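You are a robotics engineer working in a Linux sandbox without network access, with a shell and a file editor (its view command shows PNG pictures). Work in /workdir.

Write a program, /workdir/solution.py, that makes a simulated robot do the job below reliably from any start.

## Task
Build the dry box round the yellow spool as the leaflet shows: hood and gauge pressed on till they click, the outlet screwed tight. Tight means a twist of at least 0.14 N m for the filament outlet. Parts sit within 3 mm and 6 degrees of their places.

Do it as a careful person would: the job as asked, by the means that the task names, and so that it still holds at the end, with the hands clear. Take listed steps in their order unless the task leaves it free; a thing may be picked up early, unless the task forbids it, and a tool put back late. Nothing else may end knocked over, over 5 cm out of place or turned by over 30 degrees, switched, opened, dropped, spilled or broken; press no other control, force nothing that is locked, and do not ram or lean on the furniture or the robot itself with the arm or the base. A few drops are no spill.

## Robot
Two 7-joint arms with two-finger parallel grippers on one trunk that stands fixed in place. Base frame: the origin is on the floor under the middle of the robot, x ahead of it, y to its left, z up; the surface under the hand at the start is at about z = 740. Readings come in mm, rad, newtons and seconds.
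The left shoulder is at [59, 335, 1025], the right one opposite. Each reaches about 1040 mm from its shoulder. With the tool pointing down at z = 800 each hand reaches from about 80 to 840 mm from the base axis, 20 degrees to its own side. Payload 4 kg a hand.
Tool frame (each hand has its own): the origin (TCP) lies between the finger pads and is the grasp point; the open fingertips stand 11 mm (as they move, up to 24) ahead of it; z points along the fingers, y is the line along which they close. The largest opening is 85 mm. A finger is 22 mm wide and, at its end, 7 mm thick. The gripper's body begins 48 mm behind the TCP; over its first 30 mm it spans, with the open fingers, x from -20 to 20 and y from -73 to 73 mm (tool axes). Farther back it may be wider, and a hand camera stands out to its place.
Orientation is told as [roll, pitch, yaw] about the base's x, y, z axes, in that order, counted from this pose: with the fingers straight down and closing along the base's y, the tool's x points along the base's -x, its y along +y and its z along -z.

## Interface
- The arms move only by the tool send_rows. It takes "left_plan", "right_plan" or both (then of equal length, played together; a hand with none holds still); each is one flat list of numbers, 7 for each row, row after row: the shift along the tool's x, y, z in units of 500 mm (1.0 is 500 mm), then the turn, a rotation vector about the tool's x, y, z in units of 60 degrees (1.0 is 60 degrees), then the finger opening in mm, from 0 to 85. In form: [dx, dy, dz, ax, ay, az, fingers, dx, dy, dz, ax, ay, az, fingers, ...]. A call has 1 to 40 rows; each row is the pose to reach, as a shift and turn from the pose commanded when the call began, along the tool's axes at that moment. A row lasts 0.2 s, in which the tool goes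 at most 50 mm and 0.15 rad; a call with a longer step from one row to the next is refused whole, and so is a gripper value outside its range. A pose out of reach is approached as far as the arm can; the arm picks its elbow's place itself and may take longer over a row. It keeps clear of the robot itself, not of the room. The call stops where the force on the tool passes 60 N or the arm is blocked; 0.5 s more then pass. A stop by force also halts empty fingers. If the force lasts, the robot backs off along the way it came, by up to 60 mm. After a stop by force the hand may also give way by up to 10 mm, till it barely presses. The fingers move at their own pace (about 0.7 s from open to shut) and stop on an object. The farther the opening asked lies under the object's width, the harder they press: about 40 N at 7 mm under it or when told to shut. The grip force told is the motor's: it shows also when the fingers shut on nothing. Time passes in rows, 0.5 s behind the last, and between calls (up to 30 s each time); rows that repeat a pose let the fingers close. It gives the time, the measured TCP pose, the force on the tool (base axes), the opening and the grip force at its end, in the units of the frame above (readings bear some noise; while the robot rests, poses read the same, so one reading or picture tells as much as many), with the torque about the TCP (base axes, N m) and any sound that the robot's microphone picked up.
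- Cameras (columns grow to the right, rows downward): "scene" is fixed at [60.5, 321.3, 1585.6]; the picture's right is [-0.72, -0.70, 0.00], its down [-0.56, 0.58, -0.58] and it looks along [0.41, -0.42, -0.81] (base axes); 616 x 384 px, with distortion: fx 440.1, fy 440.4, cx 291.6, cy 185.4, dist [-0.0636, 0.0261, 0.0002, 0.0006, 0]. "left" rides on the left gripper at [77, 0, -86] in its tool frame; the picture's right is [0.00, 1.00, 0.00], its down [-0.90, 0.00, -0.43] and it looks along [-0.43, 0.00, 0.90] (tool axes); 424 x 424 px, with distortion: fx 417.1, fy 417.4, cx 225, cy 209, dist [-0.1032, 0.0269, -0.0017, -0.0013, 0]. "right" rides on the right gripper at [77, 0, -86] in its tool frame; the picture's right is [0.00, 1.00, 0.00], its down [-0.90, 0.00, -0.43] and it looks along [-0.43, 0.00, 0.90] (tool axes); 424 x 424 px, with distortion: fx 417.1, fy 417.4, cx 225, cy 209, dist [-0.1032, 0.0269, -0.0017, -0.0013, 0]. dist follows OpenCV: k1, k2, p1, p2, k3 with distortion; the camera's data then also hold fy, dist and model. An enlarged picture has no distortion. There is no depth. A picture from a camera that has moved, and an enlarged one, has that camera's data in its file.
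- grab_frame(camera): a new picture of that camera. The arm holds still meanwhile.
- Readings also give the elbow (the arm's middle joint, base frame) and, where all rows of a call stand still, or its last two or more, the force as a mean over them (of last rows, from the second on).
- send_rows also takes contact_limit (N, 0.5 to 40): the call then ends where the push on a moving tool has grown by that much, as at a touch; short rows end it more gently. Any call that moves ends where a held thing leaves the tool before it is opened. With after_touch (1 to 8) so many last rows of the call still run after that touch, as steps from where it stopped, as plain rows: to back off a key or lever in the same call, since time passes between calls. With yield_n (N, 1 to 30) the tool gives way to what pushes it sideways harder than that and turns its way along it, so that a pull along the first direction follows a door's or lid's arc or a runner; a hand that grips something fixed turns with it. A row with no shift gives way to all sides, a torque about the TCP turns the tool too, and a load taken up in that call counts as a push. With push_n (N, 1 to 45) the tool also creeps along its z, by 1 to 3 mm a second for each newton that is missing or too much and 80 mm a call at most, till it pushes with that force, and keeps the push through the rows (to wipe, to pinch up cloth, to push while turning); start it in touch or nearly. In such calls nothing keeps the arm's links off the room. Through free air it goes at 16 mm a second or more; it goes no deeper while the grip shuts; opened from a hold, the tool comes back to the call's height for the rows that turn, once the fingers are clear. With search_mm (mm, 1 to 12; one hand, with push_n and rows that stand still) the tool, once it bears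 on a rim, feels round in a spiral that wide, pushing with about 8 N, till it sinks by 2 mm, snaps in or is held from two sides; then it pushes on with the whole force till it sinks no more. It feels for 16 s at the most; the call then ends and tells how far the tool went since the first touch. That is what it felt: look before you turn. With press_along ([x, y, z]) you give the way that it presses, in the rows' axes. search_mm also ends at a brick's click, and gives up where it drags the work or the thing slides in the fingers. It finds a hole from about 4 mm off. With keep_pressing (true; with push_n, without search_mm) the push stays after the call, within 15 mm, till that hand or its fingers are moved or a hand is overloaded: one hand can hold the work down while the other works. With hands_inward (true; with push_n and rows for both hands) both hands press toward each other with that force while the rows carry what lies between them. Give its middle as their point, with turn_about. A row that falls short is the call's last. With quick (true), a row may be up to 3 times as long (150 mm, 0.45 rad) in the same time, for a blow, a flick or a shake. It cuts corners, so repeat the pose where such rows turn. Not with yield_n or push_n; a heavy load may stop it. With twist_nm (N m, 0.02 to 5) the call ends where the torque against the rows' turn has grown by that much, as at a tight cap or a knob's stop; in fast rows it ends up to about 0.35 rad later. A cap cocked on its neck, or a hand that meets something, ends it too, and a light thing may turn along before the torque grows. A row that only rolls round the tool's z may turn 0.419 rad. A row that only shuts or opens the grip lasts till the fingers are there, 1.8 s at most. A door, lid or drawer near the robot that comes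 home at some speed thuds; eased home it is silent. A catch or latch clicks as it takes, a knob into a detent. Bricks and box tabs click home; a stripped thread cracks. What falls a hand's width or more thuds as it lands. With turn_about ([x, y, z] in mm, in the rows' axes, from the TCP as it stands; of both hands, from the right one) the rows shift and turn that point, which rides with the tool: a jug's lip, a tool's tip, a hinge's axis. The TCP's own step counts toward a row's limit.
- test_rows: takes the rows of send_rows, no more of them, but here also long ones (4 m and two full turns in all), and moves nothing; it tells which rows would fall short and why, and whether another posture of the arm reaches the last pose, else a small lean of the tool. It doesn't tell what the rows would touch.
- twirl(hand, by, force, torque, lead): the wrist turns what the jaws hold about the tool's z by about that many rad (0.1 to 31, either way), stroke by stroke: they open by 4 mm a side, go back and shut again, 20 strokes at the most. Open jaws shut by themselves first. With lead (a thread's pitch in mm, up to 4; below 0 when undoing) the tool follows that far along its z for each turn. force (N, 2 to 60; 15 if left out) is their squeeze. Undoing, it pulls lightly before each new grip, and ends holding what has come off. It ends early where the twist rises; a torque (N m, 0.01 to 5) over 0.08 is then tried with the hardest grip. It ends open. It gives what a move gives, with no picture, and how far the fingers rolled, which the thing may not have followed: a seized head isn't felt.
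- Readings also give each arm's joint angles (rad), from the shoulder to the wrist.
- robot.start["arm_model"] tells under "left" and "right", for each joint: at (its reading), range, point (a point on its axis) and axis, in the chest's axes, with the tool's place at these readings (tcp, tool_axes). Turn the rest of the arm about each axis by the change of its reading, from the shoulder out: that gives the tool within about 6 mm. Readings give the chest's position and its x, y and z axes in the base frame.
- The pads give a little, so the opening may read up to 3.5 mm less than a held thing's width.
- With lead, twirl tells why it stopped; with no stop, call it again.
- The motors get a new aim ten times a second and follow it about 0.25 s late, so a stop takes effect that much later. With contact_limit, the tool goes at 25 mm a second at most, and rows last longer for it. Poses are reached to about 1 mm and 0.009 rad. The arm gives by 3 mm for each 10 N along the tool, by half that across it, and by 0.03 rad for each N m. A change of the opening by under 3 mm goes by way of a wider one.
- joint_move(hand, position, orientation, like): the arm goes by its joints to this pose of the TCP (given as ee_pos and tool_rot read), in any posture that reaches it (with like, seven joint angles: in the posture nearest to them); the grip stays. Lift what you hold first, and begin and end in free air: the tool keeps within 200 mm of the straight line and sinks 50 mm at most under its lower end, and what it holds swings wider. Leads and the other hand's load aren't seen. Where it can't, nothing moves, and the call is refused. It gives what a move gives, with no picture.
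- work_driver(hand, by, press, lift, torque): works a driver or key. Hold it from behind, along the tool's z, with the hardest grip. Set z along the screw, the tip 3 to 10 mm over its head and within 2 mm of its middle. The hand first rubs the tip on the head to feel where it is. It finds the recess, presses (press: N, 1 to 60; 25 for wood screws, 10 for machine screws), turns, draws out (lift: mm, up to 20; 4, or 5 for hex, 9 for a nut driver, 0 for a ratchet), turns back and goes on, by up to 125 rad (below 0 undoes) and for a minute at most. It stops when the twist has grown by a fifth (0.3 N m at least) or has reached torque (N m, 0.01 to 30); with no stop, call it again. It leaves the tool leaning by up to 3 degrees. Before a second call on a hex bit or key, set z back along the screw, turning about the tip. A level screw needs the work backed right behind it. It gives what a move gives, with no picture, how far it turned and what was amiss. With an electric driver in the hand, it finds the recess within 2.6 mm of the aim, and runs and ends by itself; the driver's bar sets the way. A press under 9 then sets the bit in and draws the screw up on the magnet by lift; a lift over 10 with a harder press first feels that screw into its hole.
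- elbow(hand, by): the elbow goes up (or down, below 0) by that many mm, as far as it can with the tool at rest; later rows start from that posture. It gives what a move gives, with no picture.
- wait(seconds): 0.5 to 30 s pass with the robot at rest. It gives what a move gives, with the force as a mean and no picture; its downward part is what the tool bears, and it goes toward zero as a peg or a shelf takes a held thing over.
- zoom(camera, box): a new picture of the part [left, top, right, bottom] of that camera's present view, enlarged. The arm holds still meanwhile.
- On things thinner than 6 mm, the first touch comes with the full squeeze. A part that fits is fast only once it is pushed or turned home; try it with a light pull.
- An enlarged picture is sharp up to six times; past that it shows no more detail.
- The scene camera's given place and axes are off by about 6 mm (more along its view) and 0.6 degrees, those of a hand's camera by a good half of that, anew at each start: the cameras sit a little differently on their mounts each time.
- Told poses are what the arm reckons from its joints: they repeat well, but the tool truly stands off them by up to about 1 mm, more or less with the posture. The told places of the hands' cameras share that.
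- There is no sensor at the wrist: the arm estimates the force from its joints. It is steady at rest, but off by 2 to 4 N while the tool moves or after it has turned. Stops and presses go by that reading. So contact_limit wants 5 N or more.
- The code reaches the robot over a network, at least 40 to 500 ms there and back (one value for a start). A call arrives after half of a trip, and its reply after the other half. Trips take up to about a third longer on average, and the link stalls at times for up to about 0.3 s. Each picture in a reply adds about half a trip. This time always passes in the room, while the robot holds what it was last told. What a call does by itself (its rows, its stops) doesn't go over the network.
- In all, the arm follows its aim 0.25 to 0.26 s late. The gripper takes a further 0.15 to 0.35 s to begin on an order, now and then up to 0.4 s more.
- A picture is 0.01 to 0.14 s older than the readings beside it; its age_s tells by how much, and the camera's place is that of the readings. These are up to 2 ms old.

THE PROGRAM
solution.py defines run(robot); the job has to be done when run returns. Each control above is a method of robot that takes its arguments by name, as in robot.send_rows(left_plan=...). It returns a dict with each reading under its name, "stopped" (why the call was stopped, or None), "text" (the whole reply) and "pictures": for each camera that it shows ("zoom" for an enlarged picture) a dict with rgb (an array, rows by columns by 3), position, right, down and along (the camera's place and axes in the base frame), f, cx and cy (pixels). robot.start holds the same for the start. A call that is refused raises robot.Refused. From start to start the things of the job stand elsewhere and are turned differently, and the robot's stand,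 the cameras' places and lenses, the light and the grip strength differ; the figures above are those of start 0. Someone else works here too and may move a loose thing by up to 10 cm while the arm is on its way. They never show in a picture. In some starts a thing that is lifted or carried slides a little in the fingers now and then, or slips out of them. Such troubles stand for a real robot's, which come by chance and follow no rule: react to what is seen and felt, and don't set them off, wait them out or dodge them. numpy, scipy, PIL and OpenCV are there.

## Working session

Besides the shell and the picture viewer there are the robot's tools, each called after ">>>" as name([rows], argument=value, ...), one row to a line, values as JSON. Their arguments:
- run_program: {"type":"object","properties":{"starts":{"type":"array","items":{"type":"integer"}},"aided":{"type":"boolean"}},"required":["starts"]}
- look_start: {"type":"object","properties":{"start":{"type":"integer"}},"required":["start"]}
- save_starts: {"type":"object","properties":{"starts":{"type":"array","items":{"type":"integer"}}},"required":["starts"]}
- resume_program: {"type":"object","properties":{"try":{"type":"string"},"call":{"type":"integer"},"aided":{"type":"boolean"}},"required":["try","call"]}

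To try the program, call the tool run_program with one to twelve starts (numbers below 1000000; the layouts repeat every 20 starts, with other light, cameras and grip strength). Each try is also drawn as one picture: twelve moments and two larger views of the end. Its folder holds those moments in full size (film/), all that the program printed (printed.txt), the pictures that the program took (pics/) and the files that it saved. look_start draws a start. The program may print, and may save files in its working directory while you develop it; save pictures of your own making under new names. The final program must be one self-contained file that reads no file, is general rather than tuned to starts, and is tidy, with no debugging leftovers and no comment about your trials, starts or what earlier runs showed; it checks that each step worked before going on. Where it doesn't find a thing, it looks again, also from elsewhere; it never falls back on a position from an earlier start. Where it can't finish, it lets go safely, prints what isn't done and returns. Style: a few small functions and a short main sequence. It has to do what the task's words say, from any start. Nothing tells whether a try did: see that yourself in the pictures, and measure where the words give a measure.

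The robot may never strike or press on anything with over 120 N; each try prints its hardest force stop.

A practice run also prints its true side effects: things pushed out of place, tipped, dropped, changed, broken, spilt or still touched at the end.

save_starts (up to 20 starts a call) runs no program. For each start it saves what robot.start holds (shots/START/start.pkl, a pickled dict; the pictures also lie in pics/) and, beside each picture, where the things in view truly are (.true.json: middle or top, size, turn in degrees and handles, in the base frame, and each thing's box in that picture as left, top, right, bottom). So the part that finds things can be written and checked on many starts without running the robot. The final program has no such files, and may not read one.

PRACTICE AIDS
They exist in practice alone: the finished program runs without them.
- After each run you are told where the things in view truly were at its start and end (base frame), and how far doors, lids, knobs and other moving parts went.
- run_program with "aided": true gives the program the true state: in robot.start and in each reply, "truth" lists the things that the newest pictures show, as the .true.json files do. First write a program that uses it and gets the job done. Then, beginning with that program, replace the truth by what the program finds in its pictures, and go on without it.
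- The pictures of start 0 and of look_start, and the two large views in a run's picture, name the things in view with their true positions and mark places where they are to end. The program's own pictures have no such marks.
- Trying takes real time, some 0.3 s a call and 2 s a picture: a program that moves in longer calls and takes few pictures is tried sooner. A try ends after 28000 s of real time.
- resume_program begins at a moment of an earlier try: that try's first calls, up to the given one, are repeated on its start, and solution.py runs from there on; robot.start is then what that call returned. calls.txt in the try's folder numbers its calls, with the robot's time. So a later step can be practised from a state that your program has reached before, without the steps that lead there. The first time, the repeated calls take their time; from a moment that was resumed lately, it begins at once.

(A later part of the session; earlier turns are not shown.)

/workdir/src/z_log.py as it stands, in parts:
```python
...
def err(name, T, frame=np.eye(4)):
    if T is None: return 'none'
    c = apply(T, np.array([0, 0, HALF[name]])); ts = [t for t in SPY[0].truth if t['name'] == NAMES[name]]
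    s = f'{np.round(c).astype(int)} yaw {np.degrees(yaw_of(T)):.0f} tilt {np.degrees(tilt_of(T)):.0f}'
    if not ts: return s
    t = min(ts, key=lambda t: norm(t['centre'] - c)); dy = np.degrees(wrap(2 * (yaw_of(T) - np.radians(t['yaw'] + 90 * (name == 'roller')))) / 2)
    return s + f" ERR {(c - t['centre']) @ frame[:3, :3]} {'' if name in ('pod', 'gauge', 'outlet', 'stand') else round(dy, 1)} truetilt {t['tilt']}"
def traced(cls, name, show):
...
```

>>> run_program(starts=[2,5,6,7,15,16,18,19], aided=true)

```text
start 2: the program ran to its end; ended at 675 s after 466 calls; force stops 0; side effects: none; picture: runs/035_start2/film.png
truly, at the start (base frame, mm): dry box base middle [519.0, -28.0, 760.0], turned -93.0 degrees; spool roller middle [365.0, 57.0, 753.0], turned -106.0 degrees; spool roller middle [524.0, 233.0, 753.0], turned -63.0 degrees; desiccant pod middle [669.0, -34.0, 749.0], turned -88.0 degrees; small filament spool middle [595.0, 139.0, 817.0], turned -18.0 degrees; dry box hood middle [514.0, -245.0, 840.0], turned -100.0 degrees; humidity gauge middle [410.0, -263.0, 749.0], turned -172.0 degrees; filament outlet middle [433.0, -17.0, 754.0], turned -174.0 degrees; outlet stand middle [375.0, -80.0, 747.0], turned -90.0 degrees; spool chock middle [595.0, 139.0, 753.0], turned -18.0 degrees; dry box leaflet middle [844.0, -42.0, 873.0], turned -83.0 degrees; red motor lead middle [499.0, -500.0, 743.0]; red plug middle [375.0, -474.0, 746.0], turned 90.0 degrees
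truly, at the end (base frame, mm): dry box base middle [518.0, -28.0, 760.0], turned -92.0 degrees; spool roller middle [365.0, 57.0, 753.0], turned -106.0 degrees; spool roller middle [411.0, 238.0, 753.0], turned -30.0 degrees; desiccant pod middle [517.0, -28.0, 759.0], turned -73.0 degrees; small filament spool middle [595.0, 139.0, 817.0], turned -18.0 degrees; dry box hood middle [514.0, -245.0, 840.0], turned -100.0 degrees; humidity gauge middle [410.0, -263.0, 749.0], turned -172.0 degrees; red plug middle [375.0, -526.0, 746.0], turned 90.0 degrees; red plug middle [375.0, -474.0, 746.0], turned 90.0 degrees; red motor lead middle [499.0, -500.0, 743.0]; green plug middle [359.0, -669.0, 746.0], turned 0.0 degrees; green plug middle [411.0, -669.0, 746.0], turned 0.0 degrees; stepper driver unit middle [510.0, -765.0, 757.0], turned -90.0 degrees
Trouble with the roller: it does not go into its place
Trouble with the roller: it slid in the fingers
Trouble with the roller: it does not go into its place
Trouble with the roller: it does not go into its place
Trouble with the roller: it does not go into its place
Trouble with the roller: it does not go into its place
Trouble with the roller: it slid in the fingers
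Not done: the roller could not be fitted. Still to fit: roller, roller, spool, hood, gauge, outlet
real 906 pics 122

start 5: the program ran to its end; ended at 610 s after 294 calls; force stops 0; side effects: none; picture: runs/035_start5/film.png
truly, at the start (base frame, mm): dry box base middle [588.0, -30.0, 760.0], turned 81.0 degrees; spool roller middle [355.0, 73.0, 753.0], turned -125.0 degrees; spool roller middle [469.0, 128.0, 753.0], turned -65.0 degrees; desiccant pod middle [451.0, 36.0, 749.0], turned -152.0 degrees; small filament spool middle [578.0, 247.0, 817.0], turned -30.0 degrees; dry box hood middle [640.0, -320.0, 840.0], turned 114.0 degrees; humidity gauge middle [362.0, -270.0, 749.0], turned 61.0 degrees; filament outlet middle [434.0, -300.0, 754.0], turned 166.0 degrees; spool chock middle [578.0, 247.0, 753.0], turned -30.0 degrees; outlet stand middle [325.0, -30.0, 747.0], turned -90.0 degrees; red motor lead middle [449.0, -450.0, 743.0]; dry box leaflet middle [800.0, 41.0, 873.0], turned -82.0 degrees; red plug middle [325.0, -424.0, 746.0], turned 90.0 degrees
truly, at the end (base frame, mm): dry box base middle [587.0, -30.0, 760.0], turned 79.0 degrees; spool roller middle [595.0, 11.0, 774.0], turned -101.0 degrees; spool roller middle [580.0, -72.0, 774.0], turned -101.0 degrees; desiccant pod middle [588.0, -30.0, 759.0], turned -116.0 degrees; small filament spool middle [588.0, -30.0, 842.0], turned -101.0 degrees; dry box hood middle [587.0, -30.0, 850.0], turned -101.0 degrees; humidity gauge middle [596.0, 19.0, 931.0], turned 91.0 degrees; filament outlet middle [577.0, -83.0, 936.0], turned -83.0 degrees; red plug middle [325.0, -476.0, 746.0], turned 90.0 degrees; green plug middle [361.0, -620.0, 746.0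], turned 0.0 degrees; red motor lead middle [449.0, -450.0, 743.0]; red plug middle [325.0, -424.0, 746.0], turned 90.0 degrees; green plug middle [309.0, -620.0, 746.0], turned 0.0 degrees; stepper driver unit middle [460.0, -715.0, 757.0], turned -90.0 degrees; green motor lead middle [335.0, -744.0, 743.0]; motor test rig middle [560.0, -715.0, 776.0], turned -90.0 degrees
The dry box is built.
real 866 pics 82

start 6: the program ran to its end; ended at 716 s after 508 calls; force stops 0; side effects: none; picture: runs/035_start6/film.png
truly, at the start (base frame, mm): dry box base middle [504.0, 13.0, 760.0], turned -71.0 degrees; spool roller middle [387.0, 232.0, 753.0], turned -67.0 degrees; spool roller middle [314.0, 307.0, 753.0], turned -111.0 degrees; desiccant pod middle [379.0, 90.0, 749.0], turned 29.0 degrees; small filament spool middle [515.0, 300.0, 817.0], turned -47.0 degrees; dry box hood middle [366.0, -137.0, 840.0], turned -93.0 degrees; humidity gauge middle [274.0, -70.0, 749.0], turned 150.0 degrees; filament outlet middle [453.0, -189.0, 754.0], turned -57.0 degrees; spool chock middle [515.0, 300.0, 753.0], turned -47.0 degrees; outlet stand middle [275.0, 20.0, 747.0], turned -90.0 degrees; dry box leaflet middle [748.0, 134.0, 873.0], turned -96.0 degrees; red motor lead middle [399.0, -400.0, 743.0]
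truly, at the end (base frame, mm): dry box base middle [505.0, 13.0, 760.0], turned -71.0 degrees; spool roller middle [387.0, 232.0, 753.0], turned -67.0 degrees; spool roller middle [314.0, 307.0, 753.0], turned -111.0 degrees; desiccant pod middle [350.0, 120.0, 749.0], turned -2.0 degrees; small filament spool middle [515.0, 300.0, 817.0], turned -47.0 degrees; dry box hood middle [366.0, -137.0, 840.0], turned -93.0 degrees; humidity gauge middle [274.0, -70.0, 749.0], turned 150.0 degrees; filament outlet middle [453.0, -189.0, 754.0], turned -57.0 degrees; green plug middle [311.0, -569.0, 746.0], turned 0.0 degrees; stepper driver unit middle [410.0, -665.0, 757.0], turned -90.0 degrees; red motor lead middle [399.0, -400.0, 743.0]; green plug middle [259.0, -569.0, 746.0], turned 0.0 degrees; red plug middle [275.0, -426.0, 746.0], turned 90.0 degrees; motor test rig middle [510.0, -665.0, 776.0], turned -90.0 degrees; red plug middle [275.0, -374.0, 746.0], turned 90.0 degrees; green motor lead middle [285.0, -694.0, 743.0]
Trouble with the pod: the base was not where it had been
Trouble with the pod: the base was not where it had been
Trouble with the pod: the fingers missed it
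Trouble with the pod: it does not go into its place
Trouble with the pod: the base was not where it had been
Trouble with the pod: it does not go into its place
Trouble with the pod: it does not go into its place
Not done: the pod could not be fitted. Still to fit: pod, roller, roller, spool, hood, gauge, outlet
real 967 pics 200

start 7: the program ran to its end; ended at 619 s after 317 calls; force stops 0; side effects: none; picture: runs/035_start7/film.png
truly, at the start (base frame, mm): dry box base middle [551.0, 34.0, 760.0], turned -83.0 degrees; spool roller middle [417.0, 112.0, 753.0], turned -98.0 degrees; spool roller middle [527.0, 297.0, 753.0], turned -106.0 degrees; desiccant pod middle [650.0, -162.0, 749.0], turned -143.0 degrees; small filament spool middle [641.0, 253.0, 817.0], turned -52.0 degrees; dry box hood middle [608.0, -283.0, 840.0], turned -150.0 degrees; humidity gauge middle [436.0, 36.0, 749.0], turned -45.0 degrees; filament outlet middle [673.0, -77.0, 754.0], turned 126.0 degrees; outlet stand middle [425.0, -30.0, 747.0], turned -90.0 degrees; spool chock middle [641.0, 253.0, 753.0], turned -52.0 degrees; dry box leaflet middle [856.0, 10.0, 873.0], turned -89.0 degrees
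truly, at the end (base frame, mm): dry box base middle [552.0, 35.0, 760.0], turned -86.0 degrees; spool roller middle [555.0, -8.0, 774.0], turned -86.0 degrees; spool roller middle [550.0, 77.0, 774.0], turned -86.0 degrees; desiccant pod middle [552.0, 35.0, 759.0], turned -109.0 degrees; small filament spool middle [554.0, 35.0, 842.0], turned -86.0 degrees; dry box hood middle [552.0, 35.0, 850.0], turned -86.0 degrees; humidity gauge middle [549.0, 85.0, 931.0], turned -66.0 degrees; filament outlet middle [555.0, -19.0, 936.0], turned -107.0 degrees; red plug middle [425.0, -476.0, 746.0], turned 90.0 degrees; green plug middle [409.0, -620.0, 746.0], turned 0.0 degrees; red plug middle [425.0, -424.0, 746.0], turned 90.0 degrees; green plug middle [461.0, -620.0, 746.0], turned 0.0 degrees; red motor lead middle [549.0, -450.0, 743.0]; green motor lead middle [435.0, -744.0, 743.0]; stepper driver unit middle [560.0, -715.0, 757.0], turned -90.0 degrees
Trouble with the roller: the fingers missed it
The dry box is built.
real 883 pics 84

start 15: the program ran to its end; ended at 667 s after 477 calls; force stops 0; side effects: none; picture: runs/035_start15/film.png
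truly, at the start (base frame, mm): dry box base middle [537.0, 39.0, 760.0], turned 112.0 degrees; spool roller middle [356.0, 100.0, 753.0], turned -58.0 degrees; spool roller middle [399.0, 280.0, 753.0], turned -102.0 degrees; desiccant pod middle [504.0, -132.0, 749.0], turned -75.0 degrees; small filament spool middle [518.0, 247.0, 817.0], turned -49.0 degrees; dry box hood middle [619.0, -237.0, 840.0], turned 18.0 degrees; humidity gauge middle [354.0, -202.0, 749.0], turned 137.0 degrees; filament outlet middle [574.0, -97.0, 754.0], turned 65.0 degrees; spool chock middle [518.0, 247.0, 753.0], turned -49.0 degrees; outlet stand middle [375.0, -30.0, 747.0], turned -90.0 degrees
truly, at the end (base frame, mm): dry box base middle [529.0, 66.0, 760.0], turned 112.0 degrees; spool roller middle [399.0, 280.0, 753.0], turned -102.0 degrees; desiccant pod middle [444.0, -118.0, 749.0], turned -45.0 degrees; small filament spool middle [518.0, 247.0, 817.0], turned -49.0 degrees; humidity gauge middle [354.0, -202.0, 749.0], turned 137.0 degrees; red plug middle [375.0, -476.0, 746.0], turned 90.0 degrees; red plug middle [375.0, -424.0, 746.0], turned 90.0 degrees; green plug middle [359.0, -620.0, 746.0], turned 0.0 degrees; green plug middle [411.0, -620.0, 746.0], turned 0.0 degrees; red motor lead middle [499.0, -450.0, 743.0]; stepper driver unit middle [510.0, -715.0, 757.0], turned -90.0 degrees; green motor lead middle [385.0, -744.0, 743.0]
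Trouble with the pod: it does not go into its place
Trouble with the pod: it does not go into its place
Trouble with the pod: it does not go into its place
Trouble with the pod: it does not go into its place
Trouble with the pod: it does not go into its place
Trouble with the pod: it does not go into its place
Trouble with the pod: it does not go into its place
Not done: the pod could not be fitted. Still to fit: pod, roller, roller, spool, hood, gauge, outlet
real 893 pics 118

start 16: the program ran to its end; ended at 174 s after 86 calls; force stops 0; side effects: none; picture: runs/035_start16/film.png
truly, at the start (base frame, mm): dry box base middle [419.0, 11.0, 760.0], turned 94.0 degrees; spool roller middle [308.0, 104.0, 753.0], turned -61.0 degrees; spool roller middle [375.0, 175.0, 753.0], turned -92.0 degrees; desiccant pod middle [275.0, -4.0, 749.0], turned -97.0 degrees; small filament spool middle [544.0, 128.0, 817.0], turned -53.0 degrees; dry box hood middle [425.0, -327.0, 840.0], turned -87.0 degrees; humidity gauge middle [367.0, -157.0, 749.0], turned -109.0 degrees; filament outlet middle [239.0, -166.0, 754.0], turned 44.0 degrees; spool chock middle [544.0, 128.0, 753.0], turned -53.0 degrees; dry box leaflet middle [771.0, -2.0, 873.0], turned -92.0 degrees; outlet stand middle [275.0, -80.0, 747.0], turned -90.0 degrees; red motor lead middle [399.0, -500.0, 743.0]
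truly, at the end (base frame, mm): dry box base middle [419.0, 11.0, 760.0], turned 94.0 degrees; spool roller middle [375.0, 175.0, 753.0], turned -92.0 degrees; desiccant pod middle [420.0, 10.0, 759.0], turned -133.0 degrees; small filament spool middle [544.0, 128.0, 817.0], turned -53.0 degrees; dry box hood middle [425.0, -327.0, 840.0], turned -87.0 degrees; filament outlet middle [239.0, -166.0, 754.0], turned 44.0 degrees; red motor lead middle [399.0, -500.0, 743.0]; red plug middle [275.0, -526.0, 746.0], turned 90.0 degrees; red plug middle [275.0, -474.0, 746.0], turned 90.0 degrees; green plug middle [311.0, -670.0, 746.0], turned 0.0 degrees; green plug middle [259.0, -670.0, 746.0], turned 0.0 degrees; stepper driver unit middle [410.0, -765.0, 757.0], turned -90.0 degrees; motor test rig middle [510.0, -765.0, 776.0], turned -90.0 degrees
Trouble with the pod: stopped in row 10 (left hand): the held thing left the tool
Trouble with the pod: stopped in row 4 (left hand): the held thing left the tool
Trouble with the pod: no hand can take it
Trouble with the pod: no hand can take it
Trouble with the pod: no hand can take it
Trouble with the pod: no hand can take it
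Trouble with the pod: no hand can take it
Not done: the pod could not be fitted. Still to fit: pod, roller, roller, spool, hood, gauge, outlet
real 252 pics 33

start 18: the program ran to its end; ended at 268 s after 154 calls; force stops 0; side effects: none; picture: runs/035_start18/film.png
truly, at the start (base frame, mm): dry box base middle [469.0, 27.0, 760.0], turned 112.0 degrees; spool roller middle [341.0, 119.0, 753.0], turned -91.0 degrees; desiccant pod middle [303.0, 51.0, 749.0], turned 126.0 degrees; small filament spool middle [539.0, 197.0, 817.0], turned -31.0 degrees; dry box hood middle [382.0, -320.0, 840.0], turned -75.0 degrees; humidity gauge middle [353.0, -173.0, 749.0], turned 137.0 degrees; filament outlet middle [581.0, -30.0, 754.0], turned -165.0 degrees; spool chock middle [539.0, 197.0, 753.0], turned -31.0 degrees; outlet stand middle [325.0, -80.0, 747.0], turned -90.0 degrees; dry box leaflet middle [750.0, -49.0, 873.0], turned -92.0 degrees
truly, at the end (base frame, mm): dry box base middle [469.0, 27.0, 760.0], turned 112.0 degrees; desiccant pod middle [344.0, 37.0, 749.0], turned 121.0 degrees; small filament spool middle [539.0, 197.0, 817.0], turned -31.0 degrees; dry box hood middle [382.0, -320.0, 840.0], turned -75.0 degrees; humidity gauge middle [353.0, -173.0, 749.0], turned 137.0 degrees; red plug middle [325.0, -526.0, 746.0], turned 90.0 degrees; red plug middle [325.0, -474.0, 746.0], turned 90.0 degrees; red motor lead middle [449.0, -500.0, 743.0]; green plug middle [361.0, -670.0, 746.0], turned 0.0 degrees; green plug middle [309.0, -670.0, 746.0], turned 0.0 degrees; stepper driver unit middle [460.0, -765.0, 757.0], turned -90.0 degrees
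Trouble with the pod: the fingers missed it
Trouble with the pod: the fingers missed it
Trouble with the pod: the fingers missed it
Trouble with the pod: the fingers missed it
Trouble with the pod: the fingers missed it
Trouble with the pod: the fingers missed it
Trouble with the pod: the fingers missed it
Not done: the pod could not be fitted. Still to fit: pod, roller, roller, spool, hood, gauge, outlet
real 357 pics 45

start 19: the program ran to its end; ended at 667 s after 335 calls; force stops 0; side effects: none; picture: runs/035_start19/film.png
truly, at the start (base frame, mm): dry box base middle [560.0, -30.0, 760.0], turned -77.0 degrees; spool roller middle [269.0, 106.0, 753.0], turned -86.0 degrees; spool roller middle [287.0, 222.0, 753.0], turned -86.0 degrees; desiccant pod middle [267.0, -231.0, 749.0], turned -83.0 degrees; small filament spool middle [425.0, 141.0, 817.0], turned -31.0 degrees; dry box hood middle [398.0, -23.0, 840.0], turned -54.0 degrees; humidity gauge middle [398.0, -263.0, 749.0], turned -87.0 degrees; filament outlet middle [475.0, -193.0, 754.0], turned 14.0 degrees; spool chock middle [425.0, 141.0, 753.0], turned -31.0 degrees; outlet stand middle [275.0, -80.0, 747.0], turned -90.0 degrees; dry box leaflet middle [741.0, 3.0, 873.0], turned -88.0 degrees; red motor lead middle [399.0, -500.0, 743.0]; red plug middle [275.0, -474.0, 746.0], turned 90.0 degrees; red plug middle [275.0, -526.0, 746.0], turned 90.0 degrees
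truly, at the end (base frame, mm): dry box base middle [563.0, -29.0, 760.0], turned -80.0 degrees; small filament spool middle [562.0, -29.0, 842.0], turned -80.0 degrees; dry box hood middle [563.0, -29.0, 850.0], turned -80.0 degrees; humidity gauge middle [554.0, 20.0, 931.0], turned -55.0 degrees; filament outlet middle [572.0, -82.0, 936.0], turned 59.0 degrees; red motor lead middle [399.0, -500.0, 743.0]; red plug middle [275.0, -526.0, 746.0], turned 90.0 degrees; red plug middle [275.0, -474.0, 746.0], turned 90.0 degrees; green plug middle [311.0, -669.0, 746.0], turned 0.0 degrees; green plug middle [259.0, -669.0, 746.0], turned 0.0 degrees; stepper driver unit middle [410.0, -765.0, 757.0], turned -90.0 degrees; motor test rig middle [510.0, -765.0, 776.0], turned -90.0 degrees
Trouble with the spool: it is not seen in its place
The dry box is built.
real 890 pics 99
```

```bash
cd /workdir/runs; f(){ echo "== $1"; sed -n '/SURVEY done/,$p' $1/log.txt | grep -v "heard: $" | sed 's/truetilt/tt/;s/  */ /g' | cut -c1-135 | sed -n "$2"; }; f 035_start2 '14,36p'; f 035_start6 '2,26p'; f 035_start15 '4,16p'; f 035_start16 '4,30p'; f 035_start18 '1,10p'
```

```text
== 035_start2
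 76 123.2 PICK roller left [522. 238. 772.] twist 0.68 lean 0.22 cost 177 True
 81 130.6 grip 0.73 [ -0.7 0. -32.1] lean [-0. -0.] w 20.0 [-0.7 1.1 1.2] -0.1 tt 90
 83 138.9 grip 0.82 [ -0.6 0. -32.3] lean [-0. 0.] w 20.0 [-0.1 1.2 -0.1] -0.1 tt 90
 84 138.9 track base True 0.50 [515 -27 760] yaw 87 tilt 0 ERR [-3.1 1.8 0. ] 0.3 tt 0
 86 141.4 grip 0.83 [ -0.6 0. -32.5] lean [-0. 0.1] w 20.0 [-0.2 0.8 0.3] -0.2 tt 90
 94 153.6 LOWER roller proud 6.2 F 15.37 lag [ 1. -0.2 6.5] [] stretch 562
 97 156.4 grip 0.70 [ -3.9 -0. -28.6] lean [-0. 17.8] w 20.0 [-0.4 0.8 0.1] -0.6 tt 73
 98 156.4 track base False 0.32 [515 -27 760] yaw 88 tilt 0 ERR [-3. 0.9 0. ] 0.5 tt 0
 99 156.4 examine base 0.89 [515 -27 760] yaw 88 tilt 0 ERR [-2.9 1.2 0. ] 0.5 tt 0
 101 159.9 grip 0.94 [ -3.8 -0. -28.6] lean [ 0. 17.8] w 20.0 [0.1 1.2 0.5] 0.5 tt 90
 102 159.9 track base True 0.65 [515 -27 760] yaw 87 tilt 0 ERR [-3.3 0.8 1. ] 0.5 tt 0
 104 162.7 grip 0.91 [ -3.9 -0. -28.6] lean [ 0. 17.8] w 20.0 [ 0.2 0.7 -0.5] 0.5 tt 90
 112 174.4 LOWER roller proud 5.8 F 14.08 lag [0.9 0. 6. ] [] stretch 475
 115 177.2 grip 0.66 [ -4.6 0. -25.3] lean [ 0. 34.8] w 20.0 [ 1.1 1.2 -1.4] -1.6 tt 72
 116 177.2 track base True 0.58 [515 -27 760] yaw 87 tilt 0 ERR [-3.3 0.9 1.1] 0.4 tt 0
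 121 185.7 LOWER roller proud 13.8 F 12.2 lag [ 0.6 -0.3 4.3] [] stretch 407
 124 188.5 grip 0.64 [ -5.4 0. -23.3] lean [ 0. 40.] w 20.0 [ 0.1 1.3 -0.3] -0.6 tt 84
 125 188.5 track base True 0.70 [515 -27 760] yaw 88 tilt 0 ERR [-2.1 0.8 1.4] 0.5 tt 0
 130 196.7 LOWER roller proud 16.1 F 17.08 lag [0.4 0.1 6.4] [] stretch 393
 131 198.2 PRINT Trouble with the roller: it does not go into its place
 134 203.7 grip 0.84 [ -5.2 -0. -23.3] lean [-0. 40.] w 20.0 [ 1.2 0.1 -1.2] -0.3 tt 90
 137 208.5 LOWER roller proud 4.6 F 9.82 lag [-0.1 -0.2 3.2] [] stretch 369
 143 217.9 examine roller 0.98 [407 238 758] yaw 60 tilt 0 ERR [-0.3 0.2 4.7] 0.5 tt 90
== 035_start6
 54 97.0 examine pod 0.98 [378 90 749] yaw -1 tilt 0 ERR [-0.6 -0.1 0. ] tt 0
 56 99.3 examine pod 0.99 [378 90 749] yaw -1 tilt 0 ERR [-0.6 -0.1 -0. ] tt 0
 56 99.3 PICK pod right [378. 90. 770.] twist 5.6 lean 0.0 cost 0 True
 61 107.7 grip 0.78 [ 0.4 -0. -31.1] lean [ 0. -0.1] w 44.1 [ 0.3 0.1 -0.4] tt 0
 63 112.0 grip 0.89 [ 0.4 -0. -31.1] lean [ 0.1 -0.1] w 44.1 [-0.8 0.7 -0.4] tt 0
 64 112.0 track base False 0.25 [502 16 760] yaw 109 tilt 0 ERR [-1.3 3.5 -0. ] 0.2 tt 0
 65 112.0 examine base 0.66 [503 16 760] yaw 109 tilt 0 ERR [-1.5 3.2 0. ] 0.2 tt 0
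 67 112.0 examine base 0.66 [503 16 760] yaw 109 tilt 0 ERR [-1.5 3.3 -0. ] 0.2 tt 0
 69 116.9 grip 0.91 [ 0.4 -0. -31.1] lean [ 0.1 -0.1] w 44.1 [-0.1 0.7 0. ] tt 0
 70 116.9 track base True 0.46 [503 18 760] yaw 109 tilt 0 ERR [-0.8 5.4 0. ] 0.3 tt 0
 72 119.9 grip 0.90 [ 0.4 -0. -31.1] lean [ 0. -0.2] w 44.1 [-0.8 0.5 -0.6] tt 0
 77 127.8 LOWER pod proud 4.4 F 6.8 lag [0.5 0.2 2.7] [] stretch 568
 80 130.9 grip 0.87 [ 0.4 -0. -31.1] lean [ 0.1 -0.2] w 44.1 [-0.2 0.4 0.2] tt 0
 81 130.9 track base False 0.39 [503 18 760] yaw 109 tilt 0 ERR [-1. 5.1 -0. ] 0.2 tt 0
 82 130.9 examine base 0.77 [503 18 760] yaw 109 tilt 0 ERR [-1.5 5. -0. ] 0.2 tt 0
 84 134.4 grip 0.89 [ 0.5 -0. -31.2] lean [ 0.1 -0.2] w 44.1 [-0.3 0.8 -0.4] tt 0
 85 134.4 track base True 0.51 [503 18 760] yaw 109 tilt 0 ERR [-0.8 5.1 -0. ] 0.2 tt 0
 87 137.4 grip 0.89 [ 0.4 -0. -31.2] lean [ 0. -0.2] w 44.1 [-0.2 1. -0.8] tt 0
 92 145.2 LOWER pod proud 4.3 F 6.0 lag [0.4 0.5 2.8] [] stretch 568
 95 148.3 grip 0.89 [ 0.5 -0. -31.2] lean [ 0. -0.2] w 44.1 [-0.1 1. -0.7] tt 0
 96 148.3 track base True 0.40 [502 19 760] yaw 109 tilt 0 ERR [-1.2 5.6 -0. ] 0.2 tt 0
 103 159.8 LOWER pod proud 4.3 F 8.63 lag [0.6 0.7 5.5] [] stretch 568
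 106 163.0 grip 0.89 [ 0.5 -0. -31.2] lean [ 0.1 -0.2] w 44.1 [-0.4 0.8 -0.6] tt 0
 107 163.0 track base False 0.30 [503 18 760] yaw 109 tilt 0 ERR [-0.9 5.2 0. ] 0.2 tt 0
 108 163.0 examine base 0.98 [504 14 760] yaw 109 tilt 0 ERR [0.2 0.5 0. ] 0.2 tt 0
== 035_start15
 48 85.7 PICK pod right [ 503. -128. 776.] twist 5.6 lean 0.05 cost 10 True
 54 99.3 grip 0.32 [ -0.2 -1.7 -33.3] lean [ 0.1 -0. ] w 43.5 [-2.2 -1.2 2. ] tt 0
 56 103.8 grip 0.55 [ -0.2 -1.9 -33.3] lean [ 0. -0.] w 43.5 [-2.4 -0.5 2.1] tt 3
 57 103.8 track base True 0.45 [534 39 760] yaw 113 tilt 0 ERR [-3.1 0.7 -0. ] 0.6 tt 0
 59 106.4 grip 0.52 [ -0.2 -1.9 -33.3] lean [-0.1 -0. ] w 43.5 [-2. -1.2 2. ] tt 3
 65 115.8 LOWER pod proud 3.2 F 5.34 lag [0.6 0.2 4.4] [] stretch 605
 68 118.8 grip 0.49 [ -0.2 -2. -33.3] lean [-0.2 -0. ] w 43.5 [-2.5 -0.6 2.1] tt 3
 69 118.8 track base True 0.58 [532 39 760] yaw 113 tilt 0 ERR [-3.7 0.3 -0. ] 0.7 tt 0
 71 121.4 grip 0.53 [ -0.2 -2. -33.4] lean [-0.3 -0. ] w 43.5 [-2. -1.2 2.7] tt 3
 76 129.3 LOWER pod proud 3.2 F 2.3 lag [0.3 0.5 2. ] [] stretch 605
 79 132.4 grip 0.51 [ -0.2 -2.1 -33.4] lean [-0.4 -0. ] w 43.5 [-2. -1. 2.2] tt 3
 80 132.4 track base True 0.59 [532 39 760] yaw 113 tilt 0 ERR [-3.4 0.3 -0. ] 0.8 tt 0
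 87 143.5 LOWER pod proud 2.9 F 5.66 lag [-0.6 0.3 3.9] [] stretch 601
== 035_start16
 50 80.0 PICK pod left [276. -4. 770.] twist 2.07 lean 0.0 cost 2 True
 55 87.3 grip 0.80 [ 0.8 -0.1 -30.9] lean [-0.1 -0. ] w 44.0 [ 0.6 -0.4 -0.8] tt 0
 56 90.4 send_rows ['stopped in row 10 (left hand): the held thing left the tool; the commanded pose is now the measured one'] [356.9, 
 56 90.4 PRINT Trouble with the pod: stopped in row 10 (left hand): the held thing left the tool
 63 110.1 examine pod 0.57 [311 0 749] yaw -1 tilt 0 ERR [-0.1 -0.9 0. ] tt 0
 65 110.1 examine pod 0.93 [311 0 749] yaw 2 tilt 0 ERR [-0.1 -0.9 0. ] tt 0
 68 127.2 examine pod 0.98 [311 0 749] yaw 1 tilt 0 ERR [-0.2 -0.6 0. ] tt 0
 70 129.1 examine pod 0.99 [311 1 749] yaw 1 tilt 0 ERR [-0.1 -0.5 0. ] tt 0
 70 129.1 PICK pod left [311. 1. 770.] twist 1.72 lean 0.0 cost 1 True
 75 136.3 grip 0.90 [ 0.4 -0.1 -30.2] lean [-0.2 0. ] w 43.6 [ 0.4 0.3 -0.2] tt 0
 77 139.3 grip 0.90 [ 0.5 -0.1 -30.3] lean [-0.4 -0. ] w 43.6 [-0.4 0.2 -0.3] tt 0
 78 139.3 track base True 0.78 [420 11 760] yaw 94 tilt 0 ERR [ 0.8 -0.5 0. ] -0.2 tt 0
 80 141.0 grip 0.91 [ 0.5 -0.1 -30.3] lean [-0.4 -0. ] w 43.6 [-0.3 0. -0.9] tt 0
 81 143.5 send_rows ['stopped in row 4 (left hand): the held thing left the tool; the commanded pose is now the measured one'] [419.5, 
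 81 143.5 PRINT Trouble with the pod: stopped in row 4 (left hand): the held thing left the tool
 85 148.7 PRINT Trouble with the pod: no hand can take it
 85 148.7 PRINT Trouble with the pod: no hand can take it
 85 148.7 PRINT Trouble with the pod: no hand can take it
 85 148.7 PRINT Trouble with the pod: no hand can take it
 85 148.7 PRINT Trouble with the pod: no hand can take it
 85 148.7 PRINT Not done: the pod could not be fitted. Still to fit: pod, roller, roller, spool, hood, gauge, outlet
== 035_start18
 47 71.7 SURVEY done
 50 84.5 examine pod 0.98 [304 51 763] yaw -1 tilt 1 ERR [ 0.7 -0.3 13.8] tt 0
 52 86.6 examine pod 0.98 [304 51 763] yaw -1 tilt 1 ERR [ 1.4 0.1 13.8] tt 0
 52 86.6 PICK pod left [305. 51. 784.] twist 2.15 lean 0.02 cost 4 True
 55 92.6 PRINT Trouble with the pod: the fingers missed it
 61 100.2 examine pod 0.00 none
 63 100.2 examine pod 0.98 [375 67 761] yaw -57 tilt 4 ERR [ 1.3 1.7 12.2] tt 0
 66 116.8 examine pod 0.97 [376 65 750] yaw -59 tilt 3 ERR [ 2.2 -0.2 0.6] tt 0
 68 121.9 examine pod 0.99 [375 65 750] yaw -63 tilt 3 ERR [ 1.1 -0. 0.6] tt 0
 68 121.9 PICK pod right [372. 62. 770.] twist 2.71 lean 0.29 cost 299 False
```

```bash
cd /workdir; cat mk.sh; wc -l src/*; cat src/a_head.py src/b_things.py
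```

```text
#!/bin/sh
# mk.sh [log]: put solution.py together
cd /workdir/src; cat a_head.py b_things.py c_see.py d_arm.py e_scene.py f_job.py > ../solution.py
for f in "$@"; do cat $f >> ../solution.py; done
python -m py_compile ../solution.py; wc -l ../solution.py
  128 src/a_head.py
  183 src/b_things.py
  227 src/c_see.py
  151 src/d_arm.py
  109 src/e_scene.py
  380 src/f_job.py
   63 src/z_log.py
 1241 total
"""Build the filament dry box: pod, rollers, spool, hood, gauge and outlet, in the leaflet's order.

Lengths are in mm, angles in rad. A pose is a 4 x 4 matrix. A thing's frame has its origin in the
middle of its underside and z up. A hand's frame has its origin at the TCP, z up along the wrist,
y along the closing line, and the camera on its -x side.
"""
from dataclasses import dataclass, field, replace
from itertools import chain, product
from operator import itemgetter

import cv2
import numpy as np
from numpy.linalg import inv, norm
from scipy.ndimage import map_coordinates
from scipy.spatial.transform import Rotation

PI = np.pi
TABLE = 740.0
TO_TOOL = np.array([-1.0, 1.0, -1.0])  # hand axes to the robot's tool axes
first = itemgetter(0)


class Trouble(Exception):
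    """A step did not go as it should, and can be tried again."""


class Failure(Exception):
    """The job cannot be finished."""


# ---------------------------------------------------------------- geometry

def pose(x=0.0, y=0.0, z=0.0, yaw=0.0, pitch=0.0, roll=0.0):
    T = np.eye(4)
    T[:3, :3] = Rotation.from_euler('xyz', [roll, pitch, yaw]).as_matrix()
    T[:3, 3] = x, y, z
    return T


def apply(T, points):
    return points @ T[:3, :3].T + T[:3, 3]


def raised(T, dz):
    return pose(z=dz) @ T


def wrap(angle):
    return (angle + PI) % (2 * PI) - PI


def lean_of(T):
    """The rotation vector that tips the vertical onto the pose's z axis."""
    axis = np.cross([0, 0, 1], T[:3, 2])
    return axis * np.arctan2(norm(axis), T[2, 2]) / max(norm(axis), 1e-9)


def tilt_of(T):
    return np.arccos(np.clip(T[2, 2], -1, 1))


def yaw_of(T):
    R = Rotation.from_rotvec(-lean_of(T)).as_matrix() @ T[:3, :3]
    return np.arctan2(R[1, 0], R[0, 0])


def turned(T, rotvec, pivot):
    M = np.eye(4)
    M[:3, :3] = Rotation.from_rotvec(rotvec).as_matrix()
    M[:3, 3] = pivot - M[:3, :3] @ pivot
    return M @ T


def between(A, B, t):
    M = turned(A, Rotation.from_matrix(B[:3, :3] @ A[:3, :3].T).as_rotvec() * t, A[:3, 3])
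    M[:3, 3] += (B - A)[:3, 3] * t
    return M


def gap(A, B):
    return norm((B - A)[:3, 3])


def in_steps(poses, step, turn=0.13):
    """The poses after the first, with more put in wherever the way between two is too long."""
    out = []
    for A, B in zip(poses, poses[1:]):
        n = int(max(gap(A, B) / step, Rotation.from_matrix(B[:3, :3] @ A[:3, :3].T).magnitude() / turn)) + 1
        out += [between(A, B, k / n) for k in range(1, n + 1)]
    return out


def grid(xs, ys, zs):
    return np.stack(np.meshgrid(xs, ys, zs, indexing='ij'), axis=-1).squeeze()


def block(length, width, z0, z1, x=0.0, y=0.0, n=2):
    """The corners of a box, or a lattice of n points a side through it."""
    sides = (np.linspace(x - length / 2, x + length / 2, n), np.linspace(y - width / 2, y + width / 2, n),
             np.linspace(z0, z1, n))
    return np.array(list(product(*sides)))


def disc(diameter, *heights, x=0.0):
    a = np.linspace(0, 2 * PI, 48, endpoint=False)
    return np.array([[x + diameter / 2 * np.cos(t), diameter / 2 * np.sin(t), z] for z in heights for t in a])


def wheel(diameter, axis_z, *offsets, axis='x'):
    """Circles round a level axis."""
    return disc(diameter, *offsets)[:, [2, 1, 0] if axis == 'x' else [0, 2, 1]] + [0, 0, axis_z]


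def tip_length(opening):
    """How far the fingertips stand below the TCP."""
    return 57.15 * np.sqrt(1 - (opening / 114.3 - 0.085) ** 2) - 31.9


def hand_blocks(opening, n=2):
    """Pads, fingers, knuckles, body, camera and wrist, in the hand's frame."""
    tip, half = -tip_length(opening), opening / 2
    fingers = [b for s in (-1, 1) for b in (block(22, 7, tip, tip + 38, 0, s * (half + 3.5), n),
                                            block(24, 8, tip + 12, tip + 45, 0, s * (half + 11), n),
                                            block(40, 32, tip + 42, 50, 0, s * (half + 15), n))]
    return fingers + [block(42, 124 + opening / 4, 48, 95, n=n), block(42, 44, 62, 110, -80, n=n),
                      disc(90, *np.linspace(80, 320, n)), block(50, 90, 150, 205, -66, n=n)]


# ---------------------------------------------------------------- how the things look

@dataclass(frozen=True)
class Colour:
    """Tones are log ratios against the wood of the table."""
    edge: tuple             # weights of red, green and blue whose sum falls off at its edge
    blueness: tuple = (-9, 9)
    redness: tuple = (-9, 9)
    lightness: tuple = (-9, 9)
    either: bool = False    # whether what lies behind it is as often lighter as darker


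WHITE = Colour((-0.4, 0, 1), (0.2, 0.85), (-9, 0.1), (0.05, 9))
PALE = Colour((-0.4, 0, 1), (-0.05, 0.85), (-9, 0.07), (-0.8, 9), either=True)
SLATE = Colour((-1, 0, 0.4), (0.25, 0.85), (-9, 0.1), (-9, -0.05))
DARK = Colour((-1, 0, 0.4), (-0.25, 0.85), (-9, 0.25), (-9, -0.12))
BLACK = Colour((-0.5, -0.5, 0), (-9, 9), (-9, 0.3), (-9, -0.1))
ORANGE = Colour((1, 0, -1), (-9, -0.35), (0.12, 0.75))
RED = Colour((1, -1, 0), (-9, 9), (0.42, 9))
BLUE = Colour((-1, 0, 1), (0.58, 9), either=True)
YELLOW = Colour((0, 1, -1), (-9, -0.45), (-9, 0.22))
BRASS = Colour((1, 0, -0.5), (-9, 9), (-9, 0.4), (-0.7, 9))
STEEL = Colour((-1, 0, 0.3))
HOLE = Colour((-0.3, -0.3, -0.3))


@dataclass
class Mark:
    """A convex piece of a thing. One without a colour only hides the others."""
    colour: Colour
    points: np.ndarray


@dataclass
class Look:
    marks: list
    patch: tuple            # the middle of the patch of colour that gives the thing away
    radius: float           # of that patch
    colours: tuple          # of that patch
    headings: np.ndarray    # the yaws to try
    tilts: tuple = ()       # how it may lie when it has fallen, rolled about its x axis
    face: str = ''          # what shows on its top
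    hollow: float = 0.0     # the share of the patch's radius that is a hole
    loose: bool = True      # whether it may come to lie anyhow
    axle: str = ''          # the level axis, if any, about which a turn does not show

    @property
    def points(self):
        return np.concatenate([m.points for m in self.marks if m.colour])

    @property
    def middle(self):
        return (self.points.min(0) + self.points.max(0)) / 2

    def lowest(self, T):
        return apply(T, self.points)[:, 2].min()


def yaws(n, span):
    return np.arange(n) * span / n


def pad(side):
    """An open finger's pad, with its rounded tip."""
    rim = [(s * (6.13 + 4.82 * np.cos(a)), -6.18 - 4.82 * np.sin(a)) for s in (-1, 1) for a in np.linspace(0, PI / 2, 7)]
    return np.array([[x, side * y, z] for x, z in [*rim, (-10.95, 22), (10.95, 22)] for y in (42.6, 49.2)])


FINGERS = [m for s in (-1, 1) for m in (Mark(STEEL, pad(s)), Mark(None, block(24, 12, 1, 34, 0, s * 54.5)),
                                        Mark(None, block(40, 32, 22, 50, 0, s * 57)))]
FORKS = [block(18, 6, 10, 40, x, y) for x in (-42, 42) for y in (-29, 29)]
HANDLE = block(35, 15.8, 175.5, 199.4, 4.5)
FALLEN = (0.4, 0.75, 1.15, PI / 2, PI)
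LOOKS = {
    'base': Look([Mark(DARK, np.r_[block(167.5, 82.8, 1.2, 9), block(165.5, 80.8, 0, 10)]),
                  *[Mark(None, b) for b in (block(154, 70, 10, 19), *FORKS)]],
                 (0, 0, 10), 80, (SLATE,), yaws(48, PI), face='plate', loose=False),
    'stand': Look([Mark(BLACK, disc(9, 14))], (0, 0, 14), 5, (BLACK,), [0], loose=False),
    'pod': Look([Mark(PALE, np.r_[disc(43.9, 14.1, 17.3), disc(42.6, 18)]), Mark(ORANGE, disc(43.8, 0.6, 14))],
                (0, 0, 12), 22, (WHITE, ORANGE), [0], FALLEN, 'dots'),
    'roller': Look([*[Mark(RED, wheel(25.8, 13, 24.3 * s, 25 * s)) for s in (-1, 1)], Mark(RED, wheel(19.7, 13, -24.3, 24.3)),
                    *[Mark(None, wheel(8, 13, 25 * s, 32 * s)) for s in (-1, 1)]], (0, 0, 13), 25, (RED,), yaws(18, PI), axle='x'),
    'spool': Look([*[Mark(BLACK, wheel(139.8, 70, 20 * s, 22 * s, axis='y')) for s in (-1, 1)],
                   Mark(YELLOW, wheel(122.3, 70, -20, 20, axis='y'))], (0, 0, 90), 55, (YELLOW,), yaws(36, PI), axle='y'),
    'hood': Look([Mark(WHITE, disc(48.75, 175.5, 178, x=-50)), Mark(HOLE, disc(38.2, 178, x=-50)),
                  Mark(BRASS, disc(21.3, 175.5, 178.8, x=54.5)), Mark(BLACK, HANDLE)],
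                 (-50, 0, 178), 25, (WHITE,), yaws(72, 2 * PI), hollow=0.72),
    'gauge': Look([Mark(PALE, np.r_[disc(45.1, 8.5, 18.6), disc(44.4, 19)]), Mark(PALE, disc(38, 0.7, 8.5))],
                  (0, 0, 12), 22, (WHITE,), [0], FALLEN, 'digits'),
    'outlet': Look([Mark(BLUE, disc(26.1, 8.9, 19.8)), Mark(BLACK, disc(10.2, 27, 29.8)), Mark(None, disc(11, 19.8, 26)),
                    Mark(BRASS, disc(8.5, 0, 8.9))], (0, 0, 14), 13, (BLUE,), [0], (0.75, PI / 2, 2.35, PI)),
}


# ---------------------------------------------------------------- how the things are handled

def turns(n, axis_z=0.0, pitches=(0,), rolls=(0,)):
    """Even turns about the vertical, each with these tips about a point at the given height."""
    return [pose(z=axis_z, yaw=a, pitch=b, roll=c) @ pose(z=-axis_z) for a, b, c in product(yaws(n, 2 * PI), pitches, rolls)]


@dataclass
class Kind:
    size: tuple                 # length, width and height
    grasp: tuple = (0, 0, 0)    # where the TCP holds it
    turns: list = None          # turns that leave it the same
    width: float = 0.0          # between the pads
    release: float = 0.0        # the opening that lets it go
    over: float = 45.0          # this high above its seat it clears the work
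    entry: float = 12.0         # from this high above its seat it may touch
    creep: float = 2.5          # the length of one step down from there
    click: float = 0.0          # if it clicks home: the hardest push to try, in N
    play: float = 2.0           # if not: how far above its seat it may come to bear
    pace: float = 21.0          # how far it is carried in one row
    rest: float = 0.0           # its underside above the table, as it is laid out
    solids: list = None         # what it takes up, where one box is too rough


KINDS = {
    'base': Kind((168, 84, 40), solids=[block(168, 84, 0, 16), *FORKS]),
    'leaflet': Kind((420, 193, 265)),
    'chock': Kind((112, 64, 26)),
    'stand': Kind((36, 36, 14)),
    'pod': Kind((44, 44, 18), (0, 0, 30), turns(24), 44, 52, 45, 9),
    'roller': Kind((64, 26, 26), (0, 0, 32), turns(2, 13, rolls=(0, -0.22, 0.22)), 20, 27, 35, 13),
    'spool': Kind((140, 44, 140), (0, 0, 128), turns(2, 70, (0, -0.3, 0.3, -0.55, 0.55)), 44, 62, 35, 9,
                  play=5, pace=11, rest=7, solids=[wheel(140, 70, -22, 22, axis='y')]),
    'hood': Kind((161, 77, 200), (4, 0, 202.5), turns(1), 16, 40, 176, 14, click=24, solids=[block(161, 77, 0, 179), HANDLE]),
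    'gauge': Kind((45, 45, 19), (0, 0, 31.5), turns(24), 45, 55, 45, 11, 1.4, click=10),
    'outlet': Kind((26, 26, 31), (0, 0, 32), turns(24), 26, 36, 40, 7, 1.4),
}


@dataclass(eq=False)
class Thing:
    name: str
    host: 'Thing' = None                        # what it goes onto
    seats: list = field(default_factory=list)   # its equally good places, in the host's frame
    seat: np.ndarray = None                     # the one that it has been fitted to
    seen: np.ndarray = None                     # till then: where it was last seen

    @property
    def kind(self):
        return KINDS[self.name]

    @property
    def T(self):
        return self.seen if self.seat is None else self.host.T @ self.seat

    @T.setter
    def T(self, T):
        if self.seat is None:
            self.seen = T
        else:
            self.host.T = T @ inv(self.seat)

    def top(self, points, margin):
        """How high it reaches at each of these places, if it is widened by the margin."""
        (length, width, height), T = self.kind.size, self.T
        level, tops = pose(*T[:3, 3], yaw_of(T)), np.full(points.shape[:-1], -np.inf)
        x, y, _ = np.moveaxis(apply(inv(level), points), -1, 0)
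        if self.name == 'leaflet':  # its origin is under its front edge, from where it leans back
            return np.where((abs(x) < length / 2 + margin) & (y > -margin), TABLE + np.minimum(2 * (y + margin), height), tops)
        for solid in self.kind.solids or [block(length, width, 0, height)]:
            corners = apply(inv(level) @ T, solid)
            (x0, y0, _), (x1, y1, z1) = corners.min(0) - margin, corners.max(0) + [margin, margin, T[2, 3]]
            tops = np.where((x > x0) & (x < x1) & (y > y0) & (y < y1), np.maximum(tops, z1), tops)
        return tops


def kit():
    """The base, and the parts in the order of the leaflet."""
    base = Thing('base')
    hood = Thing('hood', base, [pose(z=10, yaw=a) for a in (0, PI)])
    return base, [
        Thing('pod', base, [pose(z=10, yaw=a + b) for a in (-PI / 2, PI / 2) for b in (0, -0.25, 0.25)]),
        *[Thing('roller', base, [pose(x, 0, 21, a) for x in (-42, 42) for a in (-PI / 2, PI / 2)]) for _ in range(2)],
        Thing('spool', base, [pose(z=32) @ turn for turn in KINDS['spool'].turns]),
        hood,
        Thing('gauge', hood, [pose(-50, 0, 171.5, a + b) for a in (0, PI) for b in (0, -0.3, 0.3, -0.6, 0.6)]),
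        Thing('outlet', hood, [pose(54.4, 0, 177, a + PI / 4) for a in (0, PI)])]
```

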